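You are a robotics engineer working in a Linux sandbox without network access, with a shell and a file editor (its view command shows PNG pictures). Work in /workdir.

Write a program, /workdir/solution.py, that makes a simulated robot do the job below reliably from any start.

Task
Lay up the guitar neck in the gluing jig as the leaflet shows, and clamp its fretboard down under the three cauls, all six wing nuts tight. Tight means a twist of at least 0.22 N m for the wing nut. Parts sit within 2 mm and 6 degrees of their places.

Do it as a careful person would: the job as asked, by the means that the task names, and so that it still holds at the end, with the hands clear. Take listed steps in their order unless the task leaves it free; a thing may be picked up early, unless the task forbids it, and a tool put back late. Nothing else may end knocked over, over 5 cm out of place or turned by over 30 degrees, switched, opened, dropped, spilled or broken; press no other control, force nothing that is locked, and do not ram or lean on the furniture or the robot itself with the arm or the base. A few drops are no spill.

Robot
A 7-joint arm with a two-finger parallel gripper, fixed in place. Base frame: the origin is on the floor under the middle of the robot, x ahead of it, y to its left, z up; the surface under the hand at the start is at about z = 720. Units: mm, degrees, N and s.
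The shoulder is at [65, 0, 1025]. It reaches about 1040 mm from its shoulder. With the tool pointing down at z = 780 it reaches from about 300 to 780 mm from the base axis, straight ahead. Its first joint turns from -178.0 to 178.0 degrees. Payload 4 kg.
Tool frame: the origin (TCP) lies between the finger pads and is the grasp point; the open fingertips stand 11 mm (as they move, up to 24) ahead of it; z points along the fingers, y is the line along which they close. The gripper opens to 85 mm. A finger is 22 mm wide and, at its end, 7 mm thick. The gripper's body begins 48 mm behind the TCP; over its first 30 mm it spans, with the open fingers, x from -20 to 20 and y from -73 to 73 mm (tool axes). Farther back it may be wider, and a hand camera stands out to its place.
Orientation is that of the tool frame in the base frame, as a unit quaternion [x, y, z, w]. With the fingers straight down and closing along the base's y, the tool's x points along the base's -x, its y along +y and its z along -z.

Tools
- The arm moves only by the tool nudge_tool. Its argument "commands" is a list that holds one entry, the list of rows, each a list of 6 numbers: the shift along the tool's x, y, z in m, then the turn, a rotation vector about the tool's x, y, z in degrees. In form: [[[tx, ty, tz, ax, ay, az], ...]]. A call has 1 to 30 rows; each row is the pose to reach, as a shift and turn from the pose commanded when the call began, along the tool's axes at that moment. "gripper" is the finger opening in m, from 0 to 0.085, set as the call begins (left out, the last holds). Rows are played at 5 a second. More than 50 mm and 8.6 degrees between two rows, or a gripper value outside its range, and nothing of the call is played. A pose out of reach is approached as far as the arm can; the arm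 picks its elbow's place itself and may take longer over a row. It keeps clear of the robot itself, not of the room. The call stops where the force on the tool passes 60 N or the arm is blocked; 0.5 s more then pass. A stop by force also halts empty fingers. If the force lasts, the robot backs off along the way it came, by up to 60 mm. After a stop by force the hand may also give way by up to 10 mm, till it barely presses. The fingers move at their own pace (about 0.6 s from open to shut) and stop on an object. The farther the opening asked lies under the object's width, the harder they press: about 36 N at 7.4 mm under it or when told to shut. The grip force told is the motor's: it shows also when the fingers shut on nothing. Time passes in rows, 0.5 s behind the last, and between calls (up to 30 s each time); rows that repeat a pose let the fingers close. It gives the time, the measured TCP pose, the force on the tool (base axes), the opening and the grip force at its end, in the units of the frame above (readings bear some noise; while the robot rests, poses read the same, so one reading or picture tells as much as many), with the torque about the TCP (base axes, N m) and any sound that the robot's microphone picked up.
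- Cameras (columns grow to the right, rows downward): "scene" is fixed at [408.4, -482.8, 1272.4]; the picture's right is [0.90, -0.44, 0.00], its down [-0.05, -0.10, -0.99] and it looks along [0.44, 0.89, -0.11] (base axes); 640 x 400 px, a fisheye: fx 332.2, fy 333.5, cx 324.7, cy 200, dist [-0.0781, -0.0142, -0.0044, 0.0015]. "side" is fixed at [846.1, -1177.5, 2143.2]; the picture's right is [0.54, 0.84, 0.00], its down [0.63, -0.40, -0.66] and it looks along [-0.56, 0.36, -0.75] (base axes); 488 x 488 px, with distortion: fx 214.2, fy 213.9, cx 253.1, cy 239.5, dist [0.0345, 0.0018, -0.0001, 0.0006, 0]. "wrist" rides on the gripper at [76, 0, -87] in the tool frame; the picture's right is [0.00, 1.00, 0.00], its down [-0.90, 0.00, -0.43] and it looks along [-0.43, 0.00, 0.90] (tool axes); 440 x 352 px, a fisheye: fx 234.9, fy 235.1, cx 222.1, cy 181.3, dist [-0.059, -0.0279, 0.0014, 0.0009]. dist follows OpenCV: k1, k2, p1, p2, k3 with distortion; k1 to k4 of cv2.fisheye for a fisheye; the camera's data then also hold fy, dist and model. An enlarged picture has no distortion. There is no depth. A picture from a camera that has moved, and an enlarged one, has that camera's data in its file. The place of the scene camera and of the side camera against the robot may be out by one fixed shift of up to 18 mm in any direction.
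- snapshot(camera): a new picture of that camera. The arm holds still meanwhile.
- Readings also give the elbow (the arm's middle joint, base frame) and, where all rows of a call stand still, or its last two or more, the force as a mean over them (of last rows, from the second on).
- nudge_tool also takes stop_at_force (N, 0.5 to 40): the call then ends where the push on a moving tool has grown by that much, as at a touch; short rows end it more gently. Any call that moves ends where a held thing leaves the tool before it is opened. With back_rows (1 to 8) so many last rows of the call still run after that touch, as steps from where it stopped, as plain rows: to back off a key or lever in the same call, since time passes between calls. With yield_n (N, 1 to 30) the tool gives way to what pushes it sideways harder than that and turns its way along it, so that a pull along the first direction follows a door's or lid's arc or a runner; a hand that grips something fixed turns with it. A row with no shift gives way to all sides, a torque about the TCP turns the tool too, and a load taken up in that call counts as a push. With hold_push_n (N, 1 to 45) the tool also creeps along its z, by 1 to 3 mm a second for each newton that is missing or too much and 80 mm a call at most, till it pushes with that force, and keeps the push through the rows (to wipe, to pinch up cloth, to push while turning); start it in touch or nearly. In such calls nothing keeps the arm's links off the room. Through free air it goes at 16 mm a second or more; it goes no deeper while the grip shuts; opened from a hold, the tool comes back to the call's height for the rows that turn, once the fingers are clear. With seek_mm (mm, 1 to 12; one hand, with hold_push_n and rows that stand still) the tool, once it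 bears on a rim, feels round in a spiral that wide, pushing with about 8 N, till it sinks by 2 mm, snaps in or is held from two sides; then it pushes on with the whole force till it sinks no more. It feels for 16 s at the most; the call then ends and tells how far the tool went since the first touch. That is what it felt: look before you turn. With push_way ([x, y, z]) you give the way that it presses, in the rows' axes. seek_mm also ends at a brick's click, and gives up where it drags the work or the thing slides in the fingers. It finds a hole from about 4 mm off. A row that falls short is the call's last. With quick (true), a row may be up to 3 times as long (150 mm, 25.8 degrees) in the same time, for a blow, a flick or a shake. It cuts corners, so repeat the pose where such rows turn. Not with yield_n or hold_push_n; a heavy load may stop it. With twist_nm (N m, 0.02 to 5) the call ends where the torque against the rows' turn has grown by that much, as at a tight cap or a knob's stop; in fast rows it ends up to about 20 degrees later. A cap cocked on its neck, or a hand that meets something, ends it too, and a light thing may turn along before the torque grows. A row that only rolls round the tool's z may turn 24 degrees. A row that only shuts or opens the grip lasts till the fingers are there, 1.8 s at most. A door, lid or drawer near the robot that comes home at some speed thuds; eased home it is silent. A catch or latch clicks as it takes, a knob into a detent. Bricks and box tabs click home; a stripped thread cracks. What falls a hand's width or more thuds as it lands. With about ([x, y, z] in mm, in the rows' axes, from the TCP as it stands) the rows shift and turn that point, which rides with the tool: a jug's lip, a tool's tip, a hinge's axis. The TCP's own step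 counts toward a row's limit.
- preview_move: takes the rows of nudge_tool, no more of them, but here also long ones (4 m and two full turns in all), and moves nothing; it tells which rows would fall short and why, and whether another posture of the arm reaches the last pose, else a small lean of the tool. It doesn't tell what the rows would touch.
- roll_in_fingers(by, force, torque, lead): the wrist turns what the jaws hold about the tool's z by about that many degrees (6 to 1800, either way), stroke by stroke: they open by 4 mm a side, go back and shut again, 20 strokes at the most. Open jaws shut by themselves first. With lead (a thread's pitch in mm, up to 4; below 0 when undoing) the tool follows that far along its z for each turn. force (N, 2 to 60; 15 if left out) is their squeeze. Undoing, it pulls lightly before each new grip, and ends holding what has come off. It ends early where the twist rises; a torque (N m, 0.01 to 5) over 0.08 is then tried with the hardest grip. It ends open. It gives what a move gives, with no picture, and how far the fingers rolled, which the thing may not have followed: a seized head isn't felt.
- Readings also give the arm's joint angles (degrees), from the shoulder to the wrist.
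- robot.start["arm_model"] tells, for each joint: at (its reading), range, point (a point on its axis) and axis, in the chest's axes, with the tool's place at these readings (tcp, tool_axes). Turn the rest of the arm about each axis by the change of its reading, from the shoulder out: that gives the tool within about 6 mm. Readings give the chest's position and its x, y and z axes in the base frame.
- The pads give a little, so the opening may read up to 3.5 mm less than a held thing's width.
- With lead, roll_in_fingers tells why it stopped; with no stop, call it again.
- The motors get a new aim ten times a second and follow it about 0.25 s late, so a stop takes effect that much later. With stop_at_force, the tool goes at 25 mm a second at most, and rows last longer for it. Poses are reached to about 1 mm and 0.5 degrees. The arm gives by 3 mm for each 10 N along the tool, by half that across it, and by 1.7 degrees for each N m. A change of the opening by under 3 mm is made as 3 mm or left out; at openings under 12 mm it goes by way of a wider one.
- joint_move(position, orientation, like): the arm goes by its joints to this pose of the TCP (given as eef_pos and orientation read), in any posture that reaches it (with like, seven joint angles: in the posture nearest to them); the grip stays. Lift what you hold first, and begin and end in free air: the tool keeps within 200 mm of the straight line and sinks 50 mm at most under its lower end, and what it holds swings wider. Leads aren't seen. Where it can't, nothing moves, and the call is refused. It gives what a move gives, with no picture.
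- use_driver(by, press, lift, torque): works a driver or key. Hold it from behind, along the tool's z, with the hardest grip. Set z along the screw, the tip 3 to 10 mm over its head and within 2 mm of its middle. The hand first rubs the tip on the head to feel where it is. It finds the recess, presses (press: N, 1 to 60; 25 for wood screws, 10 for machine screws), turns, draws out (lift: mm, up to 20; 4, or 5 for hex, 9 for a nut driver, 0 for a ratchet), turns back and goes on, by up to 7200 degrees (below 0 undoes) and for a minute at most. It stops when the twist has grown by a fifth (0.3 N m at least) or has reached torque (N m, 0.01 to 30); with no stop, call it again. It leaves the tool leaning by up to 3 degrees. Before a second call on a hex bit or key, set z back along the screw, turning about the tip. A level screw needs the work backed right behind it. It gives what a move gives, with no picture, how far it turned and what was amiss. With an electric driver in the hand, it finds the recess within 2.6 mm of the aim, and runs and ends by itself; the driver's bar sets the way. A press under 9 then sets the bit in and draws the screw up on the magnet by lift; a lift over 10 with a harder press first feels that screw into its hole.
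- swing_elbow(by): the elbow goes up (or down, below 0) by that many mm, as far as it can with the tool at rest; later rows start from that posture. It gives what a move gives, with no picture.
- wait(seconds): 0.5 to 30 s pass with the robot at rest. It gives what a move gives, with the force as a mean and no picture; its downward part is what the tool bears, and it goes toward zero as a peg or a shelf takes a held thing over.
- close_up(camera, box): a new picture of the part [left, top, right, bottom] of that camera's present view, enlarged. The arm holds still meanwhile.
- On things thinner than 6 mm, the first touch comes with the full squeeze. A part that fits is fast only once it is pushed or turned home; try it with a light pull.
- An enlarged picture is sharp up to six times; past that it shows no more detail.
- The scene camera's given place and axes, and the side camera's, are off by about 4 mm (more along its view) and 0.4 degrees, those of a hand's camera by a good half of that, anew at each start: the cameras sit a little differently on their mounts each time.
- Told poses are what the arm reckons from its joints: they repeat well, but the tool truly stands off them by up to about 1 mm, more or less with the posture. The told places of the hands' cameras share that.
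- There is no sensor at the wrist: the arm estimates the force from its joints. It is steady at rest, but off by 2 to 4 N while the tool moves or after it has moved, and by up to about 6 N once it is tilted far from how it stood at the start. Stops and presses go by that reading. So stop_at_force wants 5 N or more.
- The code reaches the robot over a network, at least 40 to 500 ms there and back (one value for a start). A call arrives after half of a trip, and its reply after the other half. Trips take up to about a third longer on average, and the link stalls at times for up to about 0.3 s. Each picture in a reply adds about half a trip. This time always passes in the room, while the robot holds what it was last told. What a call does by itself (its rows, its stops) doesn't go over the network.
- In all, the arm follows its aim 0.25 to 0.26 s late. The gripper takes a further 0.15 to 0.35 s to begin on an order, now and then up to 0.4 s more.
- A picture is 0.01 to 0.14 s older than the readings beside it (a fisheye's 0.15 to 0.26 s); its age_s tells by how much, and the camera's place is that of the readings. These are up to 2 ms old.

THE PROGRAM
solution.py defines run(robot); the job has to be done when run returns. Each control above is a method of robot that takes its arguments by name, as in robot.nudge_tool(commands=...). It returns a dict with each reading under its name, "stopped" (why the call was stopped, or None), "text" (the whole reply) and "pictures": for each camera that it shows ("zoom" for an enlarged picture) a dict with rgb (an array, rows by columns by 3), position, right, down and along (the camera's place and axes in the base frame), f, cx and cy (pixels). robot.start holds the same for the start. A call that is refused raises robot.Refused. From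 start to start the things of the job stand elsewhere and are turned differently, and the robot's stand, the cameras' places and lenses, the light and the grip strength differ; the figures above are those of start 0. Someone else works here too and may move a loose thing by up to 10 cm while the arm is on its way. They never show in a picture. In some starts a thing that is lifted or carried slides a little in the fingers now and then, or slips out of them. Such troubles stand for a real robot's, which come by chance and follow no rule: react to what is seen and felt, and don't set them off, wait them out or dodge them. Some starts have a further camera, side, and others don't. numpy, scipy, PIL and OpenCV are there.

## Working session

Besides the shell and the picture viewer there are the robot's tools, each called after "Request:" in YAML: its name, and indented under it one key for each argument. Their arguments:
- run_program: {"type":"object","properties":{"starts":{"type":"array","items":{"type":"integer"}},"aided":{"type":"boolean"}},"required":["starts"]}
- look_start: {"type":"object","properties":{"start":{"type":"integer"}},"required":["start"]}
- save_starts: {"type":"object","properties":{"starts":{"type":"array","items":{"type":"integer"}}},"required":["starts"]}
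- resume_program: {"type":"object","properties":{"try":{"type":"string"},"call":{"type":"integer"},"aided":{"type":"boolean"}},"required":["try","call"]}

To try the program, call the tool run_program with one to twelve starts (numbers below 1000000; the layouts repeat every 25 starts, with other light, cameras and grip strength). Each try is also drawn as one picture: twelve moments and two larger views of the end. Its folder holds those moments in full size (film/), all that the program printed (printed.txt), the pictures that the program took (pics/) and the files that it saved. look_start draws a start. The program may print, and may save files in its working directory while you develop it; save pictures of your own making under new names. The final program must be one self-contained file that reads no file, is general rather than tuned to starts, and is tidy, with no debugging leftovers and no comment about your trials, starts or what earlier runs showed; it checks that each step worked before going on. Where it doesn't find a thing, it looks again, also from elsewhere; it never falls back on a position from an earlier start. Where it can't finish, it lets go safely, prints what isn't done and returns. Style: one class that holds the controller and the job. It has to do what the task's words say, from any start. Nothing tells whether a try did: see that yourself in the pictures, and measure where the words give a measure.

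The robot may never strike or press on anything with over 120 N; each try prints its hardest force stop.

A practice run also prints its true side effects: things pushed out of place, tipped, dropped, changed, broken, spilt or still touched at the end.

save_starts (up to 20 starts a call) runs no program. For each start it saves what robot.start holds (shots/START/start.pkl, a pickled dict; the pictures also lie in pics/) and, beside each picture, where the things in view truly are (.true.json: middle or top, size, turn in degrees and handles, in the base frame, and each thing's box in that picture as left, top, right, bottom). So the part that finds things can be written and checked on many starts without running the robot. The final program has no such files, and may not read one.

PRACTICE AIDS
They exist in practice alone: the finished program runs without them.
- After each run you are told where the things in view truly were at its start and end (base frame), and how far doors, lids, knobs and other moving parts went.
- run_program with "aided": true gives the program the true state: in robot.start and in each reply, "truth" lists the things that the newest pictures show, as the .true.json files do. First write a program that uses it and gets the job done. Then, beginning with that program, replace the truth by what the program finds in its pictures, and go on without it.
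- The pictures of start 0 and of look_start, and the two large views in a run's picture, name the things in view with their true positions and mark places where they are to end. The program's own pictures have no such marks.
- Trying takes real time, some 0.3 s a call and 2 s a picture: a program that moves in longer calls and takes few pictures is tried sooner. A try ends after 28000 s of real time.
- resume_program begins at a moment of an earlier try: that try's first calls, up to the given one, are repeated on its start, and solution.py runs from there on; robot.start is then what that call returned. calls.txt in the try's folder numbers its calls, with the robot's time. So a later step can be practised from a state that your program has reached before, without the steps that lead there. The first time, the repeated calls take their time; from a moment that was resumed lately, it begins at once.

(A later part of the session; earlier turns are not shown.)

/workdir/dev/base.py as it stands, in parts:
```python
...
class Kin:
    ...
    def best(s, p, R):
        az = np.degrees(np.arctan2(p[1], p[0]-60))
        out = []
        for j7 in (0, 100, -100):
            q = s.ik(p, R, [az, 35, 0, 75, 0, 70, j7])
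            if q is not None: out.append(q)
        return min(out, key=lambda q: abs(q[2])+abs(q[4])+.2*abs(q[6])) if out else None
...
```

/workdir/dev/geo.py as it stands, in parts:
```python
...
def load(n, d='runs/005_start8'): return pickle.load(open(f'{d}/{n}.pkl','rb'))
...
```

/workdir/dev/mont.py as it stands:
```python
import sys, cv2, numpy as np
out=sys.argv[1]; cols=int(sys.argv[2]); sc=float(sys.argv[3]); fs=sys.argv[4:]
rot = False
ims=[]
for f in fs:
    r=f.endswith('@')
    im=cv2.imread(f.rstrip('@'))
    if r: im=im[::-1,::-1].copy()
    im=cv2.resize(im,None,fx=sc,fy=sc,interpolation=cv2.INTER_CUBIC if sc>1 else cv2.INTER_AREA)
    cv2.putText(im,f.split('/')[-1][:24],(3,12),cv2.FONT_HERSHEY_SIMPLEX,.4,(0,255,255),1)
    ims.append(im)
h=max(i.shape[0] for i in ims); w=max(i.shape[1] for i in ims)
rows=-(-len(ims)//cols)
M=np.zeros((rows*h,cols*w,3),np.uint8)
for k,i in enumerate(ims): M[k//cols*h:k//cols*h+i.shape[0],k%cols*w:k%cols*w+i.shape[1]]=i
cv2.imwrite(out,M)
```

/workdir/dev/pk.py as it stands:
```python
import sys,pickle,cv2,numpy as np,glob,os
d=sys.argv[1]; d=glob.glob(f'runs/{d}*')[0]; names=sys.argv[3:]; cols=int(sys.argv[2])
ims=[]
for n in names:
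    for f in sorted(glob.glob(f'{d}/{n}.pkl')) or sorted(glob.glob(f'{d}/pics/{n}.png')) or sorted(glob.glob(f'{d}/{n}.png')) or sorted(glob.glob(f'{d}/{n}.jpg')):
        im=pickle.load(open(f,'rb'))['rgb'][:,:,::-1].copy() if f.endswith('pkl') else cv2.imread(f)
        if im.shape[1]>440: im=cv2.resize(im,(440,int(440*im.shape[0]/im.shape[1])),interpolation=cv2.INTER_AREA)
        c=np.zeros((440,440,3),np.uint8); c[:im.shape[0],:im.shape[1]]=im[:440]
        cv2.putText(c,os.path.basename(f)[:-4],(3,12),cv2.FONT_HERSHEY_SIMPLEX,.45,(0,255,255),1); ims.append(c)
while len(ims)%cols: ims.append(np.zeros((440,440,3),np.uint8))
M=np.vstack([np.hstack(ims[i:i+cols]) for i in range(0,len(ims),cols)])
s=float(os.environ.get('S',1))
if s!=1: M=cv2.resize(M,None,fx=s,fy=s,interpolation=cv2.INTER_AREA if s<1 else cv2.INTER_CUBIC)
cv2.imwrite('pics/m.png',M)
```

View /workdir/pics/m.png

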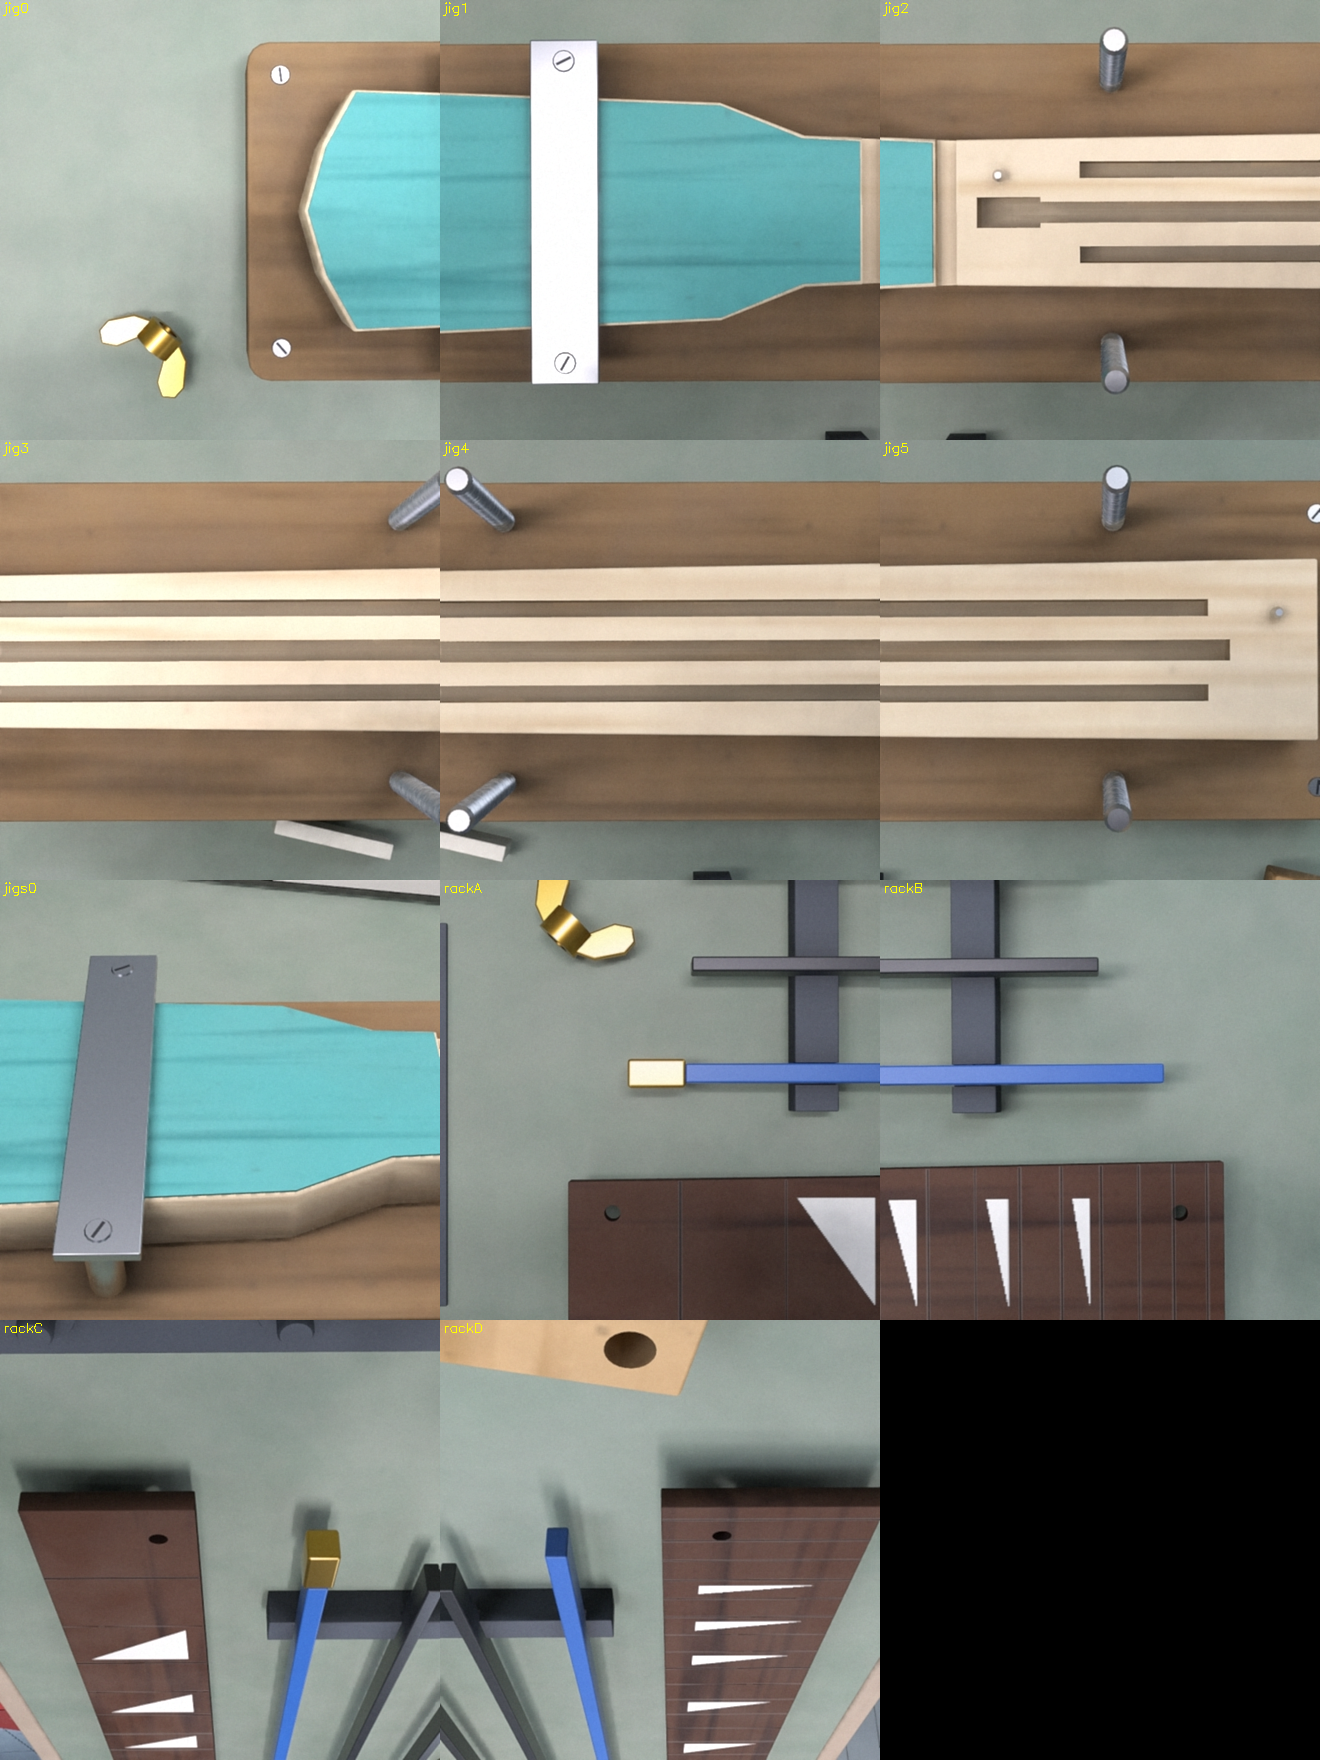

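```bash
cd /workdir; python3 dev/pk.py 005 3 'head*' 'heel*' 'nutA' 'nutB' 'caul*' 'bone*' plateA 003_wrist; python3 dev/mont.py pics/m2.png 4 0.8 shots/{0,1,2,3,4,5,6,7,8,9,10,11}/pics/000_wrist.png
```

```text
(no output)
```

View /workdir/pics/m.png

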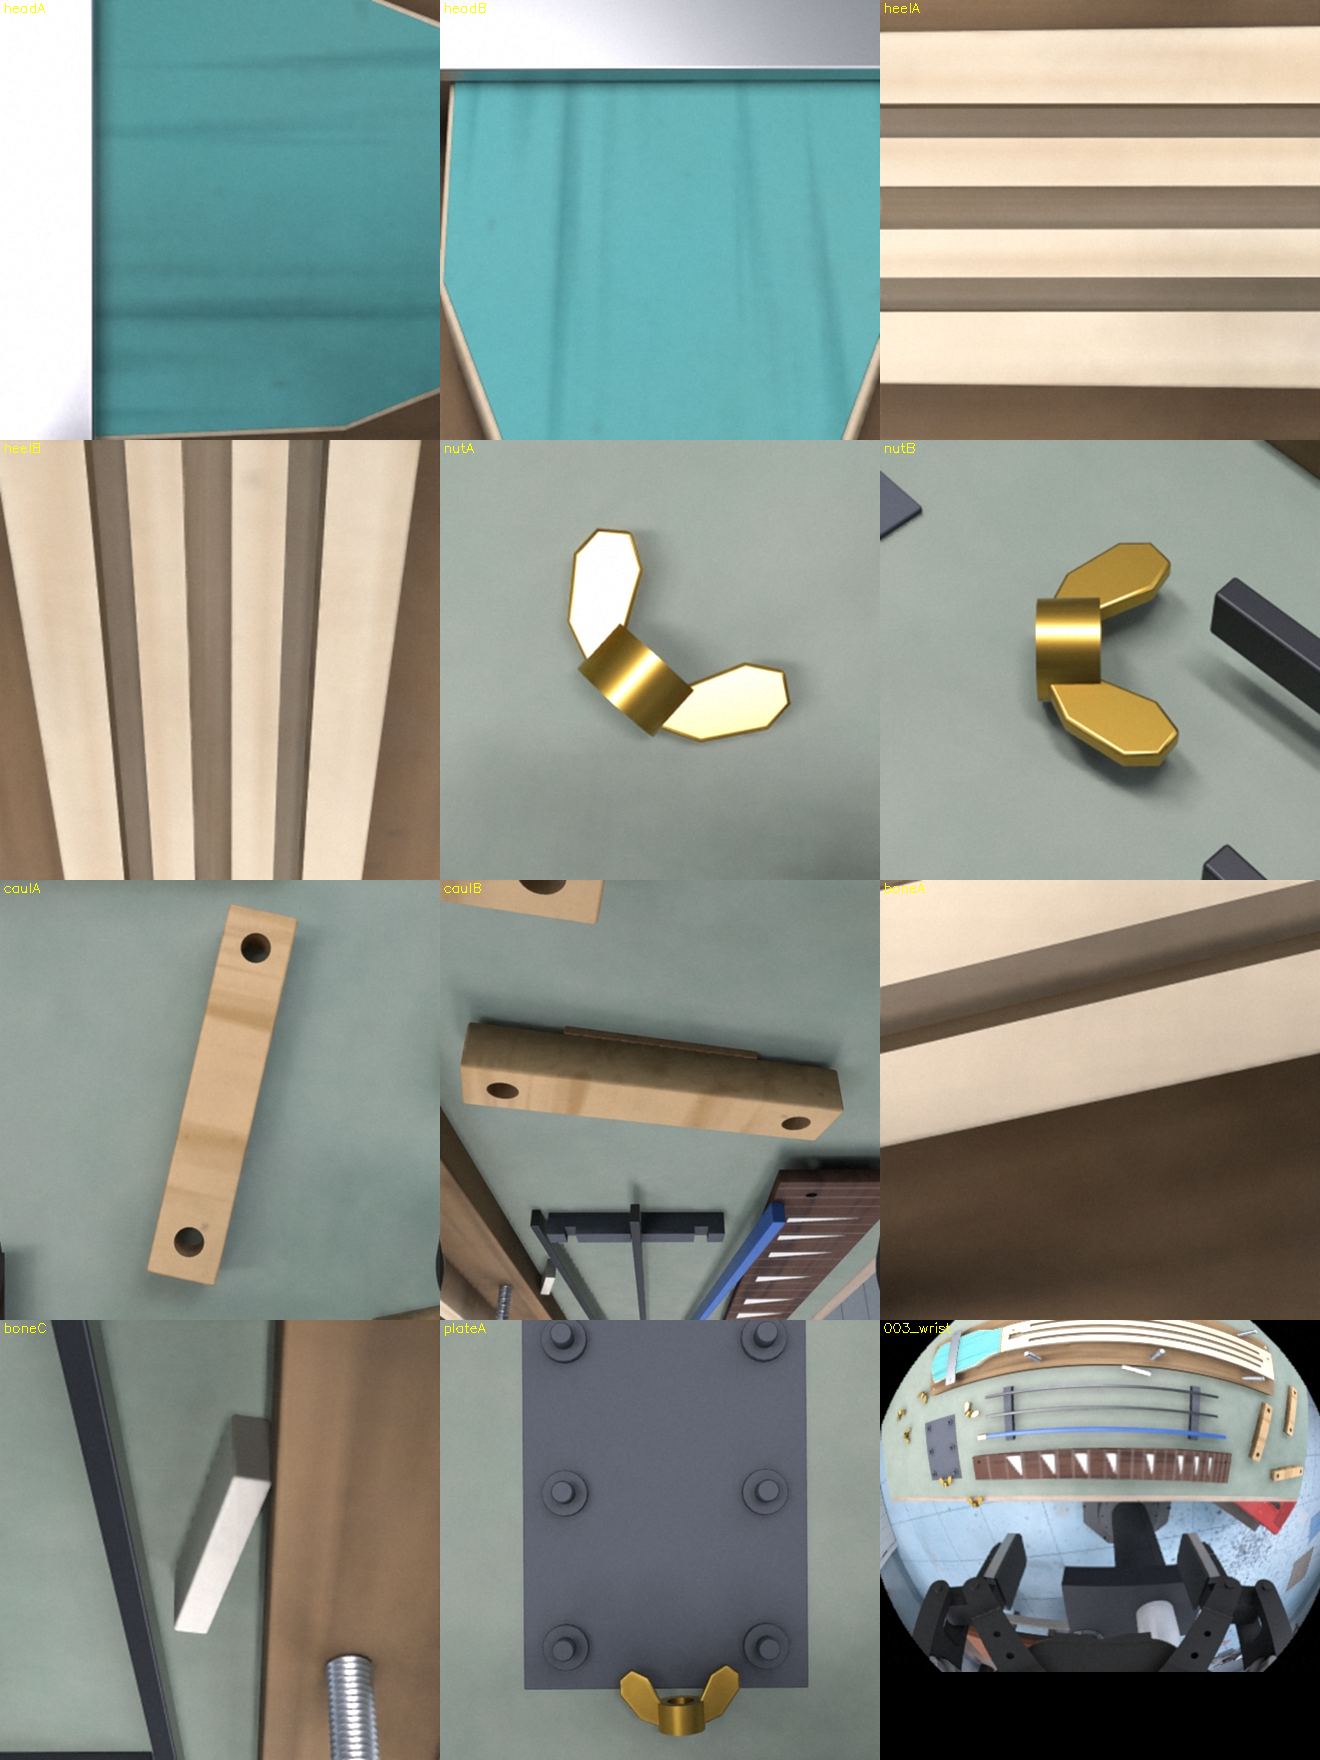

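View /workdir/pics/m2.png

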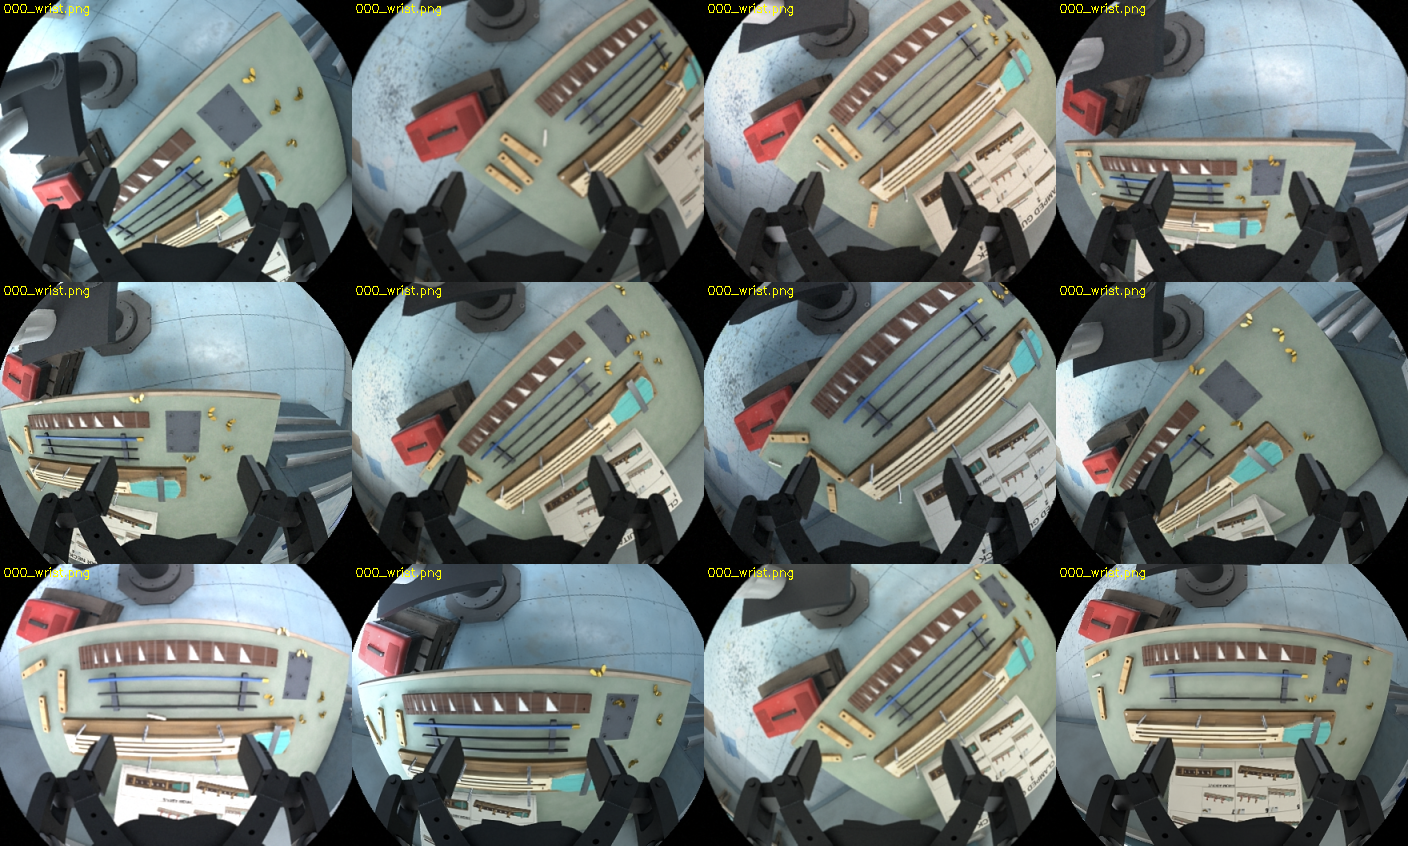

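```bash
cd /workdir; cat > dev/lay.py <<'E'
import json,glob,numpy as np,pickle
def truth(n):
    out=[]
    for c in ('scene','wrist','side'):
        try: d=json.load(open(f'/workdir/shots/{n}/pics/000_{c}.true.json'))
        except FileNotFoundError: continue
        for t in d['things']:
            if not any(t['name']==u['name'] and t['centre']==u['centre'] for u in out): out.append(t)
    return out
def frame(T):
    rod=[t for t in T if t['name']=='truss rod'][0]
    a=np.radians(round(rod['yaw']/45)*45); ex=np.array([np.cos(a),np.sin(a)]); ey=np.array([-ex[1],ex[0]])
    o=np.array(rod['centre'][:2])+75.2*ex+164.5*ey
    return o,ex,ey,np.degrees(a)
if __name__=='__main__':
  for n in range(12):
    T=truth(n); o,ex,ey,a=frame(T); s=pickle.load(open(f'/workdir/shots/{n}/start.pkl','rb'))
    rb=-o; print(n,'O',o.round(),'yaw',a,'robot in J',round(rb@ex),round(rb@ey),'tcp',s['eef_pos'],'chest',s['chest position'], list(s['pictures']))
    for nm in ('carbon strip','bone nut','cork-faced caul','wing nut'):
        print('    ',nm,' '.join(f"({(np.array(t['centre'][:2])-o)@ex:.0f},{(np.array(t['centre'][:2])-o)@ey:.0f},z{t['centre'][2]-720:.0f},y{(t['yaw']-a+180)%360-180:.0f},t{t['tilt']},r{np.hypot(*t['centre'][:2]):.0f})" for t in T if t['name']==nm))
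  print(set(t['name'] for n in range(12) for t in truth(n)))
E
python3 dev/lay.py
```

```text
0 O [485. 421.] yaw -45.0 robot in J -46 -641 tcp [38.9, 458.1, 1001.9] chest [0.2, 0.0, 1024.7] ['scene', 'wrist', 'side']
     carbon strip (-75,-131,z13,y0,t0,r511) (-76,-96,z13,y0,t0,r546)
     bone nut (296,-171,z6,y-69,t0,r581)
     cork-faced caul (336,-239,z9,y87,t0,r554) (224,-152,z9,y19,t0,r558) (333,-75,z9,y130,t0,r681)
     wing nut (-309,-72,z7,y2,t90,r627) (-320,-104,z7,y-29,t90,r603) (-565,-109,z7,y21,t90,r744) (-491,-128,z7,y28,t90,r680) (-484,-224,z7,y13,t90,r605) (-480,-13,z7,y129,t90,r763)
1 O [521. 457.] yaw -45.0 robot in J -46 -692 tcp [441.9, 157.6, 1059.2] chest [-0.0, -0.0, 1024.8] ['scene', 'wrist', 'side']
     carbon strip (-75,-131,z13,y0,t0,r562) (-75,-97,z13,y0,t0,r596)
     bone nut (199,-166,z6,y134,t0,r580)
     cork-faced caul (361,-155,z9,y1,t0,r673) (261,-185,z9,y-174,t0,r592) (312,-156,z9,y-4,t0,r644)
     wing nut (-376,-240,z8,y-101,t90,r560) (-201,-82,z8,y-12,t86,r629) (-463,24,z7,y54,t90,r829) (-493,-128,z7,y-16,t90,r720) (-394,-154,z9,y25,t90,r641) (-443,-77,z7,y-139,t90,r732)
2 O [450. 457.] yaw -45.0 robot in J 5 -642 tcp [344.1, 305.3, 1072.6] chest [-0.1, 0.1, 1024.9] ['scene', 'wrist', 'side']
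     carbon strip (-75,-131,z13,y0,t0,r517) (-75,-97,z13,y0,t0,r551)
     bone nut (291,-162,z6,y-173,t0,r559)
     cork-faced caul (186,-165,z9,y173,t0,r511) (237,-175,z9,y-5,t0,r521) (331,72,z9,y-54,t0,r784)
     wing nut (-573,-176,z7,y-147,t90,r742) (-316,-102,z7,y73,t90,r628) (-376,-78,z7,y47,t90,r680) (-342,-157,z7,y-162,t90,r596) (-502,-155,z7,y-103,t90,r702) (-472,-39,z7,y-54,t90,r768)
3 O [642. 105.] yaw -90.0 robot in J 105 -642 tcp [230.6, 397.9, 1059.5] chest [-0.2, -0.1, 1024.8] ['scene', 'wrist', 'side']
     carbon strip (-75,-130,z13,y0,t0,r542) (-75,-96,z13,y0,t0,r574)
     bone nut (291,-63,z6,y112,t0,r608)
     cork-faced caul (216,-168,z9,y17,t0,r486) (256,-256,z9,y91,t0,r414) (352,-155,z9,y149,t0,r546)
     wing nut (-398,-82,z7,y123,t90,r752) (-400,-239,z9,y-48,t90,r645) (-489,-16,z7,y-165,t90,r862) (-334,-223,z6,y57,t118,r606) (-318,-104,z7,y137,t90,r684) (-522,-88,z7,y27,t90,r836)
4 O [592.   5.] yaw -90.0 robot in J 5 -592 tcp [257.6, 380.8, 1086.7] chest [-0.1, 0.1, 1024.8] ['scene', 'wrist', 'side']
     carbon strip (-75,-130,z13,y0,t0,r468) (-75,-96,z13,y0,t0,r501)
     bone nut (75,-288,z6,y-84,t0,r312)
     cork-faced caul (195,-148,z9,y-10,t0,r483) (308,80,z9,y-157,t0,r737) (337,-115,z9,y-127,t0,r581)
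     wing nut (-467,-234,z7,y-78,t90,r592) (-463,-21,z7,y-19,t90,r738) (-275,-278,z7,y11,t90,r420) (-410,-97,z7,y-9,t90,r645) (-521,-203,z7,y-114,t90,r654) (-521,-129,z7,y-14,t90,r700)
5 O [662. 315.] yaw -45.0 robot in J -246 -691 tcp [393.8, 248.5, 1099.9] chest [0.0, 0.1, 1024.6] ['scene', 'wrist', 'side']
     carbon strip (-75,-131,z13,y0,t0,r586) (-75,-97,z13,y0,t0,r619)
     bone nut (307,-174,z6,y-33,t0,r757)
     cork-faced caul (213,-168,z9,y0,t0,r696) (252,-185,z9,y0,t0,r710) (269,-274,z9,y88,t0,r663)
     wing nut (-425,-130,z11,y167,t90,r589) (-471,-15,z7,y141,t90,r713) (-519,-254,z7,y90,t90,r516) (-482,-109,z7,y162,t90,r629) (-311,-109,z7,y-124,t90,r586) (-417,-76,z7,y114,t90,r639)
6 O [485. 422.] yaw -45.0 robot in J -45 -642 tcp [378.9, 291.4, 1008.7] chest [0.1, 0.1, 1024.9] ['scene', 'wrist', 'side']
     carbon strip (-75,-131,z13,y0,t0,r512) (-75,-97,z13,y0,t0,r546)
     bone nut (386,-232,z6,y28,t0,r594)
     cork-faced caul (269,-242,z9,y-134,t0,r509) (264,-121,z9,y-1,t0,r606) (355,-36,z9,y-51,t0,r726)
     wing nut (-355,-148,z9,y-47,t90,r583) (-488,9,z7,y154,t90,r788) (-483,-210,z7,y167,t90,r615) (-406,-155,z8,y66,t118,r607) (-514,-108,z7,y72,t90,r710)
7 O [662. 245.] yaw -45.0 robot in J -295 -642 tcp [219.8, 403.6, 1070.8] chest [-0.0, 0.1, 1024.6] ['scene', 'wrist', 'side']
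     carbon strip (-75,-131,z13,y0,t0,r557) (27,-278,z5,y3,t0,r486)
     bone nut (343,-52,z6,y49,t0,r869)
     cork-faced caul (212,-92,z9,y-98,t0,r748) (254,-186,z9,y-1,t0,r713) (328,-156,z9,y0,t0,r790)
     wing nut (-376,-273,z7,y-61,t90,r378) (-561,-145,z7,y82,t90,r563) (-344,-105,z7,y100,t90,r539) (-572,-201,z7,y81,t90,r521) (-458,57,z7,y-62,t90,r717) (-540,-273,z7,y17,t90,r443)
8 O [642.  55.] yaw -90.0 robot in J 55 -642 tcp [442.5, 126.3, 1030.0] chest [0.1, -0.0, 1024.9] ['scene', 'wrist', 'side']
     carbon strip (-75,-130,z13,y0,t0,r527) (-75,-96,z13,y0,t0,r560)
     bone nut (-23,-70,z6,y-103,t0,r577)
     cork-faced caul (225,-142,z9,y167,t0,r528) (335,-216,z9,y-79,t0,r510) (325,-74,z9,y168,t0,r629)
     wing nut (-302,-114,z7,y137,t90,r637) (-388,-243,z7,y-177,t90,r596) (-538,-67,z7,y12,t90,r825) (-507,-125,z7,y73,t90,r763) (-319,-288,z7,y-177,t90,r514) (-441,-51,z7,y-42,t90,r771)
9 O [642. 105.] yaw -90.0 robot in J 105 -642 tcp [337.2, 273.2, 1005.5] chest [-0.1, -0.2, 1024.8] ['scene', 'wrist', 'side']
     carbon strip (-75,-130,z13,y0,t0,r542) (-75,-96,z13,y0,t0,r574)
     bone nut (252,-243,z6,y-75,t0,r425)
     cork-faced caul (198,-146,z9,y-14,t0,r505) (295,-154,z9,y-21,t0,r524) (377,-123,z9,y-164,t0,r586)
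     wing nut (-538,-171,z7,y-74,t90,r796) (-378,-82,z7,y-111,t90,r739) (-382,-218,z8,y165,t118,r645) (-315,-294,z7,y23,t90,r545) (-496,-255,z7,y-40,t90,r714) (-488,-20,z7,y-143,t90,r859)
10 O [485. 492.] yaw -45.0 robot in J 5 -691 tcp [309.1, 297.9, 1095.2] chest [-0.1, 0.1, 1024.8] ['scene', 'wrist', 'side']
     carbon strip (-75,-131,z13,y0,t0,r566) (-75,-97,z13,y0,t0,r600)
     bone nut (278,-97,z6,y63,t0,r655)
     cork-faced caul (191,-179,z9,y2,t0,r545) (265,-203,z9,y4,t0,r553) (366,-174,z9,y49,t0,r631)
     wing nut (-482,-62,z7,y96,t90,r795) (-540,-107,z7,y10,t90,r798) (-366,-266,z7,y37,t90,r564) (-382,-150,z8,y-41,t118,r665) (-386,-78,z7,y58,t90,r727) (-484,-220,z7,y-52,t90,r679)
11 O [642.  55.] yaw -90.0 robot in J 55 -642 tcp [436.0, 144.8, 1098.4] chest [0.1, -0.1, 1024.7] ['scene', 'wrist', 'side']
     carbon strip (-343,-280,z5,y1,t0,r538) (-75,-96,z13,y0,t0,r560)
     bone nut (355,-184,z6,y-86,t0,r548)
     cork-faced caul (224,-170,z9,y-26,t0,r500) (345,-238,z9,y-79,t0,r497) (354,-84,z9,y171,t0,r633)
     wing nut (-564,-79,z7,y23,t90,r836) (-406,-154,z9,y-160,t90,r671) (-307,-100,z7,y4,t90,r651) (-478,61,z7,y38,t90,r881) (-506,-233,z7,y40,t90,r694) (-343,-216,z7,y-119,t90,r582)
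{'carbon strip', 'truss rod', 'bone nut', 'wing nut', 'slotted fretboard', 'leaflet', 'cork-faced caul'}
```

```bash
cd /workdir; cat runs/005_start8/pics/005_zoom.json; echo; cat runs/005_start8/pics/003_wrist.json; echo; python3 -c "
import pickle,numpy as np
s=pickle.load(open('shots/0/start.pkl','rb')); print(s.keys()); m=s['arm_model']
for k,v in m.items(): print(k,v)
print({k:v for k,v in s['pictures']['wrist'].items() if k!='rgb'})
for n in range(12):
    s=pickle.load(open(f'shots/{n}/start.pkl','rb')); w=s['pictures']['wrist']; print(n,w['f'],w['fy'],w['cx'],w['cy'],w['dist'],w['rgb'].shape, s['arm_model']['point'][0], s['joint angles'][6])
"; head -5 runs/005_start8/calls.txt; python3 dev/mont.py pics/m2.png 3 1 shots/{0,3,7}/pics/000_side.png shots/{0,3,7}/pics/000_scene.png
```

```text
{"position": [639.5, 469.5, 1004.7], "right": [0.0, -1.0, 0.0001], "down": [-1.0, -0.0, 0.0026], "along": [-0.0026, -0.0001, -1.0], "f": 746.1, "cx": 220.2, "cy": 220.9, "age_s": 0.237}
{"position": [525.4, 129.3, 1086.6], "right": [0.0041, -1.0, -0.0023], "down": [-0.9041, -0.0048, 0.4274], "along": [-0.4274, 0.0003, -0.9041], "f": 234.9, "cx": 222.1, "cy": 181.3, "fy": 235.1, "dist": [-0.059, -0.0279, 0.0014, 0.0009], "model": "fisheye", "age_s": 0.22}
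dict_keys(['stopped', 'text', 'clock', 'eef_pos', 'orientation', 'wrist_force', 'ft_torque', 'finger_gap', 'grip_force', 'joint angles', 'elbow', 'chest position', 'chest axes', 'pictures', 'arm_model'])
at [91.32, 22.61, -1.75, 86.37, 0.72, 71.01, 86.82]
range [[-175.0, 175.0], [-126.0, 126.0], [-175.0, 175.0], [2.0, 145.0], [-175.0, 175.0], [-117.0, 117.0], [-175.0, 175.0]]
point [[60.0, 0.0, -128.4], [65.4, 0.1, 0.0], [69.9, 81.1, 194.2], [61.7, 161.7, 388.5], [44.4, 358.2, 320.8], [38.7, 458.2, 286.4], [38.6, 458.2, 118.9]]
axis [[0.0, 0.0, 1.0], [-0.9997, -0.023, 0.0], [0.0088, -0.3844, -0.9231], [-0.9986, -0.0512, 0.0118], [0.0522, -0.9442, 0.3251], [-0.9985, -0.0553, -0.0002], [-0.0002, -0.0003, 1.0]]
slides [False, False, False, False, False, False, False]
tcp [38.6, 458.3, -23.1]
tool_axes [[-1.0, 0.0002, -0.0002], [0.0002, 1.0, 0.0003], [0.0002, 0.0003, -1.0]]
{'position': array([ -37.4,  458.8, 1088.4]), 'right': array([1.3e-03, 1.0e+00, 4.0e-04]), 'down': array([ 0.903 , -0.0013,  0.4295]), 'along': array([ 4.295e-01, -2.000e-04, -9.030e-01]), 'f': 234.9, 'cx': 222.1, 'cy': 181.3, 'fy': 235.1, 'dist': array([-0.059 , -0.0279,  0.0014,  0.0009]), 'model': 'fisheye', 'age_s': 0.2}
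0 234.9 235.1 222.1 181.3 [-0.059  -0.0279  0.0014  0.0009] (352, 440, 3) [60.0, 0.0, -128.4] 86.8
1 234.9 235.1 222.1 181.3 [-0.059  -0.0279  0.0014  0.0009] (352, 440, 3) [60.0, 0.0, -128.4] 142.1
2 234.9 235.1 222.1 181.3 [-0.059  -0.0279  0.0014  0.0009] (352, 440, 3) [60.0, 0.0, -128.4] 132.4
3 234.9 235.1 222.1 181.3 [-0.059  -0.0279  0.0014  0.0009] (352, 440, 3) [60.0, 0.0, -128.4] 112.9
4 234.9 235.1 222.1 181.3 [-0.059  -0.0279  0.0014  0.0009] (352, 440, 3) [60.0, 0.0, -128.4] 118.5
5 234.9 235.1 222.1 181.3 [-0.059  -0.0279  0.0014  0.0009] (352, 440, 3) [60.0, 0.0, -128.4] 141.4
6 234.9 235.1 222.1 181.3 [-0.059  -0.0279  0.0014  0.0009] (352, 440, 3) [60.0, 0.0, -128.4] 135.0
7 234.9 235.1 222.1 181.3 [-0.059  -0.0279  0.0014  0.0009] (352, 440, 3) [60.0, 0.0, -128.4] 111.6
8 234.9 235.1 222.1 181.3 [-0.059  -0.0279  0.0014  0.0009] (352, 440, 3) [60.0, 0.0, -128.4] 139.4
9 234.9 235.1 222.1 181.3 [-0.059  -0.0279  0.0014  0.0009] (352, 440, 3) [60.0, 0.0, -128.4] 135.0
10 234.9 235.1 222.1 181.3 [-0.059  -0.0279  0.0014  0.0009] (352, 440, 3) [60.0, 0.0, -128.4] 129.9
11 234.9 235.1 222.1 181.3 [-0.059  -0.0279  0.0014  0.0009] (352, 440, 3) [60.0, 0.0, -128.4] 137.4
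1 8.8 s joint_move
2 9.1 s snapshot
3 12.0 s joint_move
4 12.5 s close_up
5 14.8 s joint_move
```

View /workdir/pics/m2.png

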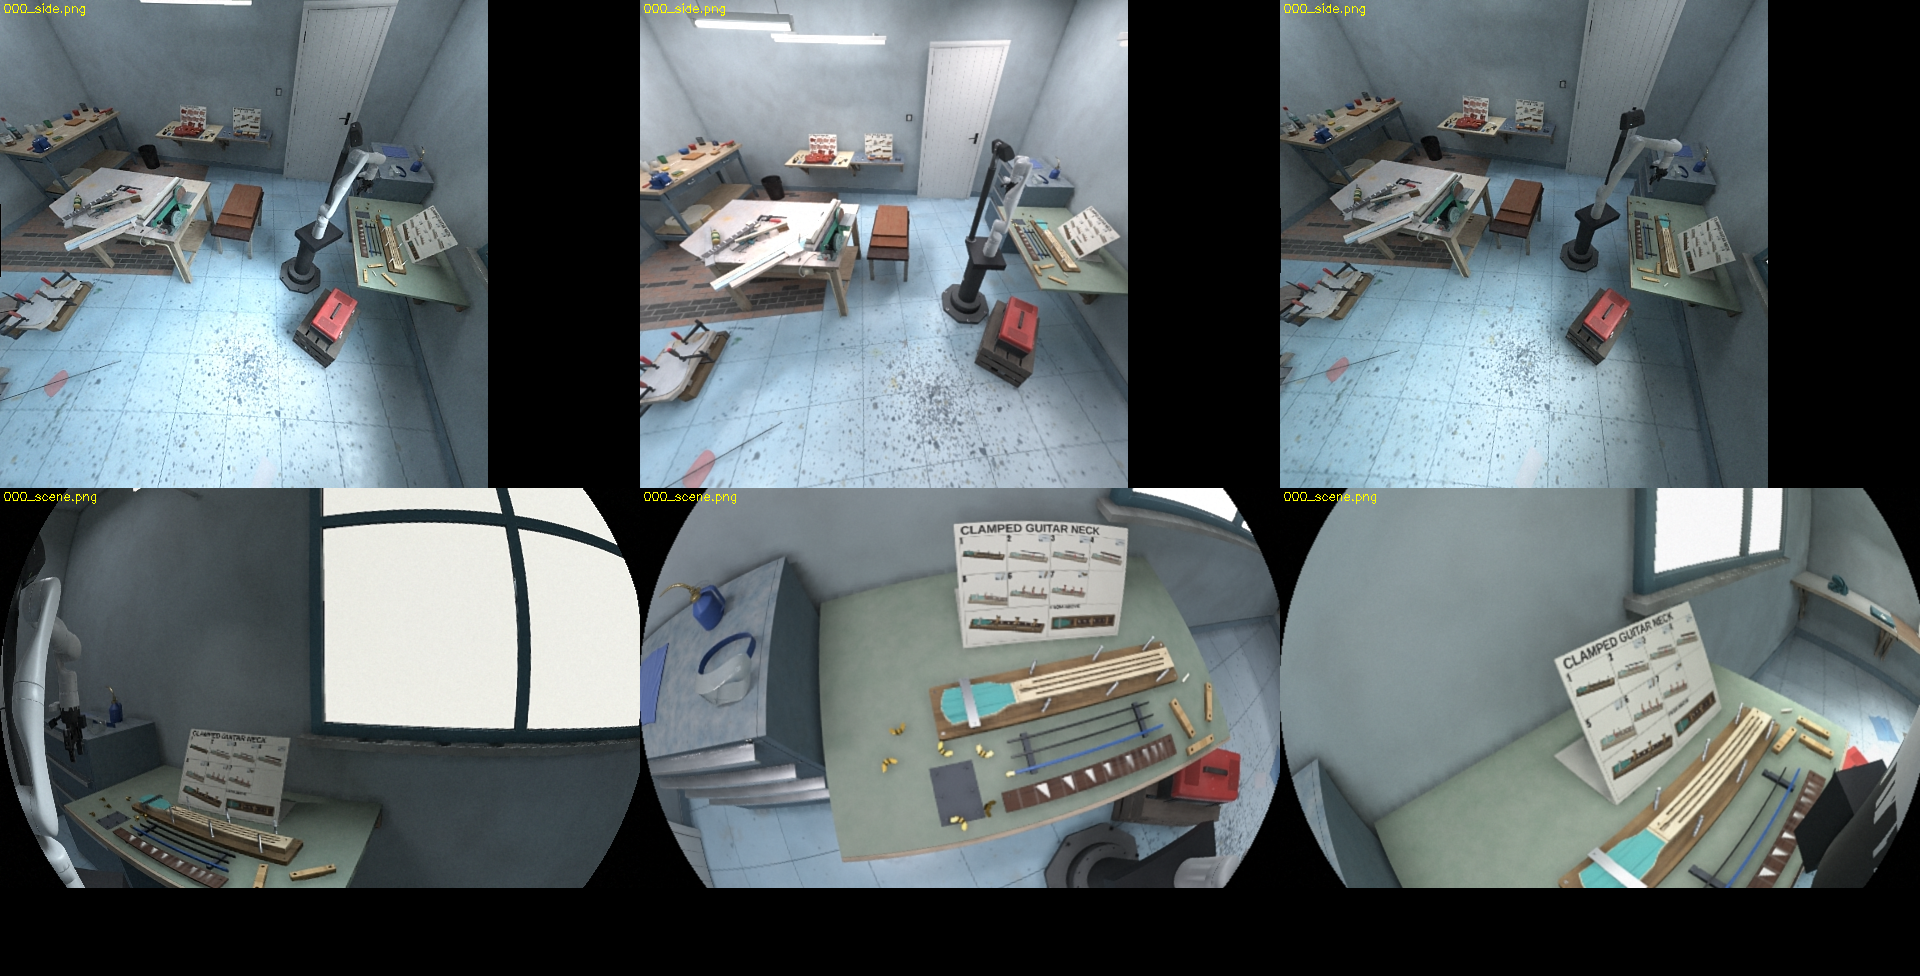

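```bash
mkdir -p /workdir/src && cd /workdir && cat > src/a_head.py <<'E'
"""Lays up a guitar neck in its gluing jig and clamps the fretboard under three cauls.

Lengths are in mm, angles in degrees, poses are 4 x 4 matrices. The jig's frame has its origin on
the bench between the middle studs, x toward the heel, y toward the leaflet and z up. Once the jig
is found, all poses are in that frame.
"""
from types import SimpleNamespace

import cv2
import numpy as np
from scipy import ndimage
from scipy.spatial.transform import Rotation

BENCH_Z = 720.0

# The jig.
BASE_TOP, NECK_TOP, HEAD_TOP, BOARD_TOP, CAUL_TOP, STUD_TOP = 16.0, 40.0, 41.0, 46.0, 65.0, 80.0
BASE_X, BASE_Y = (-405.5, 250.0), 61.0
NECK_X = (-221.6, 236.6)
CAUL_X, STUD_Y = (-170.0, 0.0, 170.0), 47.0
STUDS = [(x, y) for x in CAUL_X for y in (-STUD_Y, STUD_Y)]
PINS = [(-207.5, 12.0), (222.8, 12.0)]
HEADSTOCK = [(-228.9, 22.6), (-247.3, 24.2), (-274.7, 34.7), (-370.9, 38.7), (-381.6, 20.4), (-387.2, 0.0)]

# Colours, as the logarithm of red, green and blue over the bench's.
COLOURS = {'bench': (0.0, 0.0, 0.0), 'teal': (-0.45, 0.2, 0.25), 'cream': (0.3, 0.12, 0.05),
           'brown': (-0.1, -0.45, -0.7)}


def move(x=0.0, y=0.0, z=0.0):
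    pose = np.eye(4)
    pose[:3, 3] = x, y, z
    return pose


def turn(x=0.0, y=0.0, z=0.0):
    """The pose that turns by a rotation vector."""
    pose = np.eye(4)
    pose[:3, :3] = cv2.Rodrigues(np.radians([x, y, z]))[0]
    return pose


def from_step(step):
    return move(*step[:3]) @ turn(*step[3:])


def to_step(pose):
    return np.r_[pose[:3, 3], Rotation.from_matrix(pose[:3, :3]).as_rotvec(degrees=True)]


def inverse(pose):
    return np.linalg.inv(pose)


def apply(pose, points):
    return np.asarray(points, float) @ pose[:3, :3].T + pose[:3, 3]


def heading(vector):
    return np.degrees(np.arctan2(vector[1], vector[0]))


def wrap(angle, period=360.0):
    return (angle + period / 2) % period - period / 2


def tool_pose(place, side, lean=0.0):
    """Fingers down at a place, the camera on the given side and the fingers leaning toward it."""
    return move(*place) @ turn(z=side) @ turn(x=180) @ turn(y=lean)


def tip_length(opening):
    """How far the fingertips stand ahead of the TCP."""
    return 11 + 0.95 * (np.sqrt(57.15 ** 2 - (opening / 2 - 4.9) ** 2) - 43.04)


def to_pixels(picture, points):
    """The pixels at which points in the camera's own axes show."""
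    depth = np.maximum(points[..., 2:], 1e-3)
    flat = points[..., :2] / depth
    if 'dist' in picture:
        radius = np.linalg.norm(flat, axis=-1, keepdims=True) + 1e-9
        angle = np.arctan(radius)
        bent = angle * (1 + sum(k * angle ** (2 * i + 2) for i, k in enumerate(picture['dist'])))
        flat = np.where(angle < 1.0, flat * bent / radius, 1e3)
    return flat * [picture['f'], picture.get('fy', picture['f'])] + [picture['cx'], picture['cy']]


def sample(image, pixels):
    """An image's values at an array of pixels; NaN outside it."""
    pixels = np.clip(pixels, -1e3, 1e4).astype(np.float32)
    return cv2.remap(image, pixels, None, cv2.INTER_LINEAR, borderValue=[np.nan] * 4)


def grid(xs, ys, z=0.0):
    x, y = np.meshgrid(xs, ys)
    return np.stack([x, y, np.full(x.shape, z)], axis=-1)
E
cat > dev/t1.py <<'E'
import sys,pickle; sys.path.insert(0,'/workdir/dev')
exec(open('/workdir/src/a_head.py').read())
from lay import truth, frame
import time
def campose(p):
    T=np.eye(4); T[:3,:3]=Rotation.from_matrix(np.c_[p['right'],p['down'],p['along']]).as_matrix(); T[:3,3]=p['position']; return T
def jig_swatches():
    xs=np.arange(-215,235,15.)
    sw=[(grid([-375,-360,-345,-305,-290,-275],[-24,-8,8,24]),'teal'),(grid([-260,-245,-235],[-14,0,14]),'teal'),(grid(xs,[-20,0,20]),'cream'),
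        (grid(xs,[-44,44]),'brown'),(grid([-398],[-40,-20,0,20,40]),'brown'),(grid(np.arange(-390,250,30.),[-78,78]),'bench'),(grid([-425,-440,270,285],[-40,-20,0,20,40]),'bench')]
    P=np.vstack([g.reshape(-1,3) for g,_ in sw]); C=np.vstack([np.tile(COLOURS[c],(g.size//3,1)) for g,c in sw]); return P,C
def find(p):
    T=campose(p); step=4.; xs=T[0,3]+np.arange(-800,800,step); ys=T[1,3]+np.arange(-800,800,step)
    im=np.log(cv2.GaussianBlur(p['rgb'].astype(np.float32),(0,0),1)+8)
    G=grid(xs,ys,BENCH_Z+35); top=sample(im,to_pixels(p,apply(inverse(T),G)))
    teal=cv2.blur(np.nan_to_num(top[...,1:].min(-1)-top[...,0]),(7,7))
    idx=np.argsort(-teal[::2,::2].ravel())[:400]; A=G[::2,::2].reshape(-1,3)[idx]
    P,C=jig_swatches(); best=(-1,None)
    for yaw in np.arange(0,360,2.):
        R=turn(z=yaw); Q=apply(R,P-[-310,0,0])[None,:,:2]+A[:,None,:2]
        V=sample(top,(Q-[xs[0],ys[0]])/step); ok=np.isfinite(V[...,:1])
        V=np.where(ok,V-np.nanmean(V,1,keepdims=True),0); W=C-C.mean(0)
        V=V-.6*V.mean(-1,keepdims=True); W=W-.6*W.mean(-1,keepdims=True)
        s=(V*W).sum((1,2))/np.sqrt((V**2).sum((1,2))*(W**2).sum()+1e-9)
        k=np.nanargmax(s)
        if s[k]>best[0]: best=(s[k],move(A[k,0],A[k,1],BENCH_Z)@R@move(310))
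    return best
for n in range(12):
    s=pickle.load(open(f'/workdir/shots/{n}/start.pkl','rb')); t=time.time(); sc,J=find(s['pictures']['wrist']); o,ex,ey,a=frame(truth(n))
    print(n,round(sc,2),(J[:2,3]-o).round(),wrap(heading(J[:3,0])-a).round(),round(time.time()-t,1))
E
python3 dev/t1.py 2>&1 | grep -v Warn
```

```text
0 0.29 [-410. -546.] -147.0 1.9
1 0.38 [ 27. -42.] -1.0 1.9
2 0.89 [-7.  1.] -1.0 1.9
3 0.32 [-274. -101.] 16.0 1.9
4 0.39 [ 7. -7.] 0.0 1.9
5 0.85 [-1. -8.] -1.0 1.9
6 0.75 [-7.  7.] -1.0 1.9
7 0.62 [-8. -1.] 1.0 1.9
8 0.43 [-11.   0.] 0.0 1.8
9 0.31 [-261.  338.] 0.0 1.8
10 0.81 [-6. -1.] 1.0 1.9
11 0.71 [-2.  5.] 0.0 1.8
```

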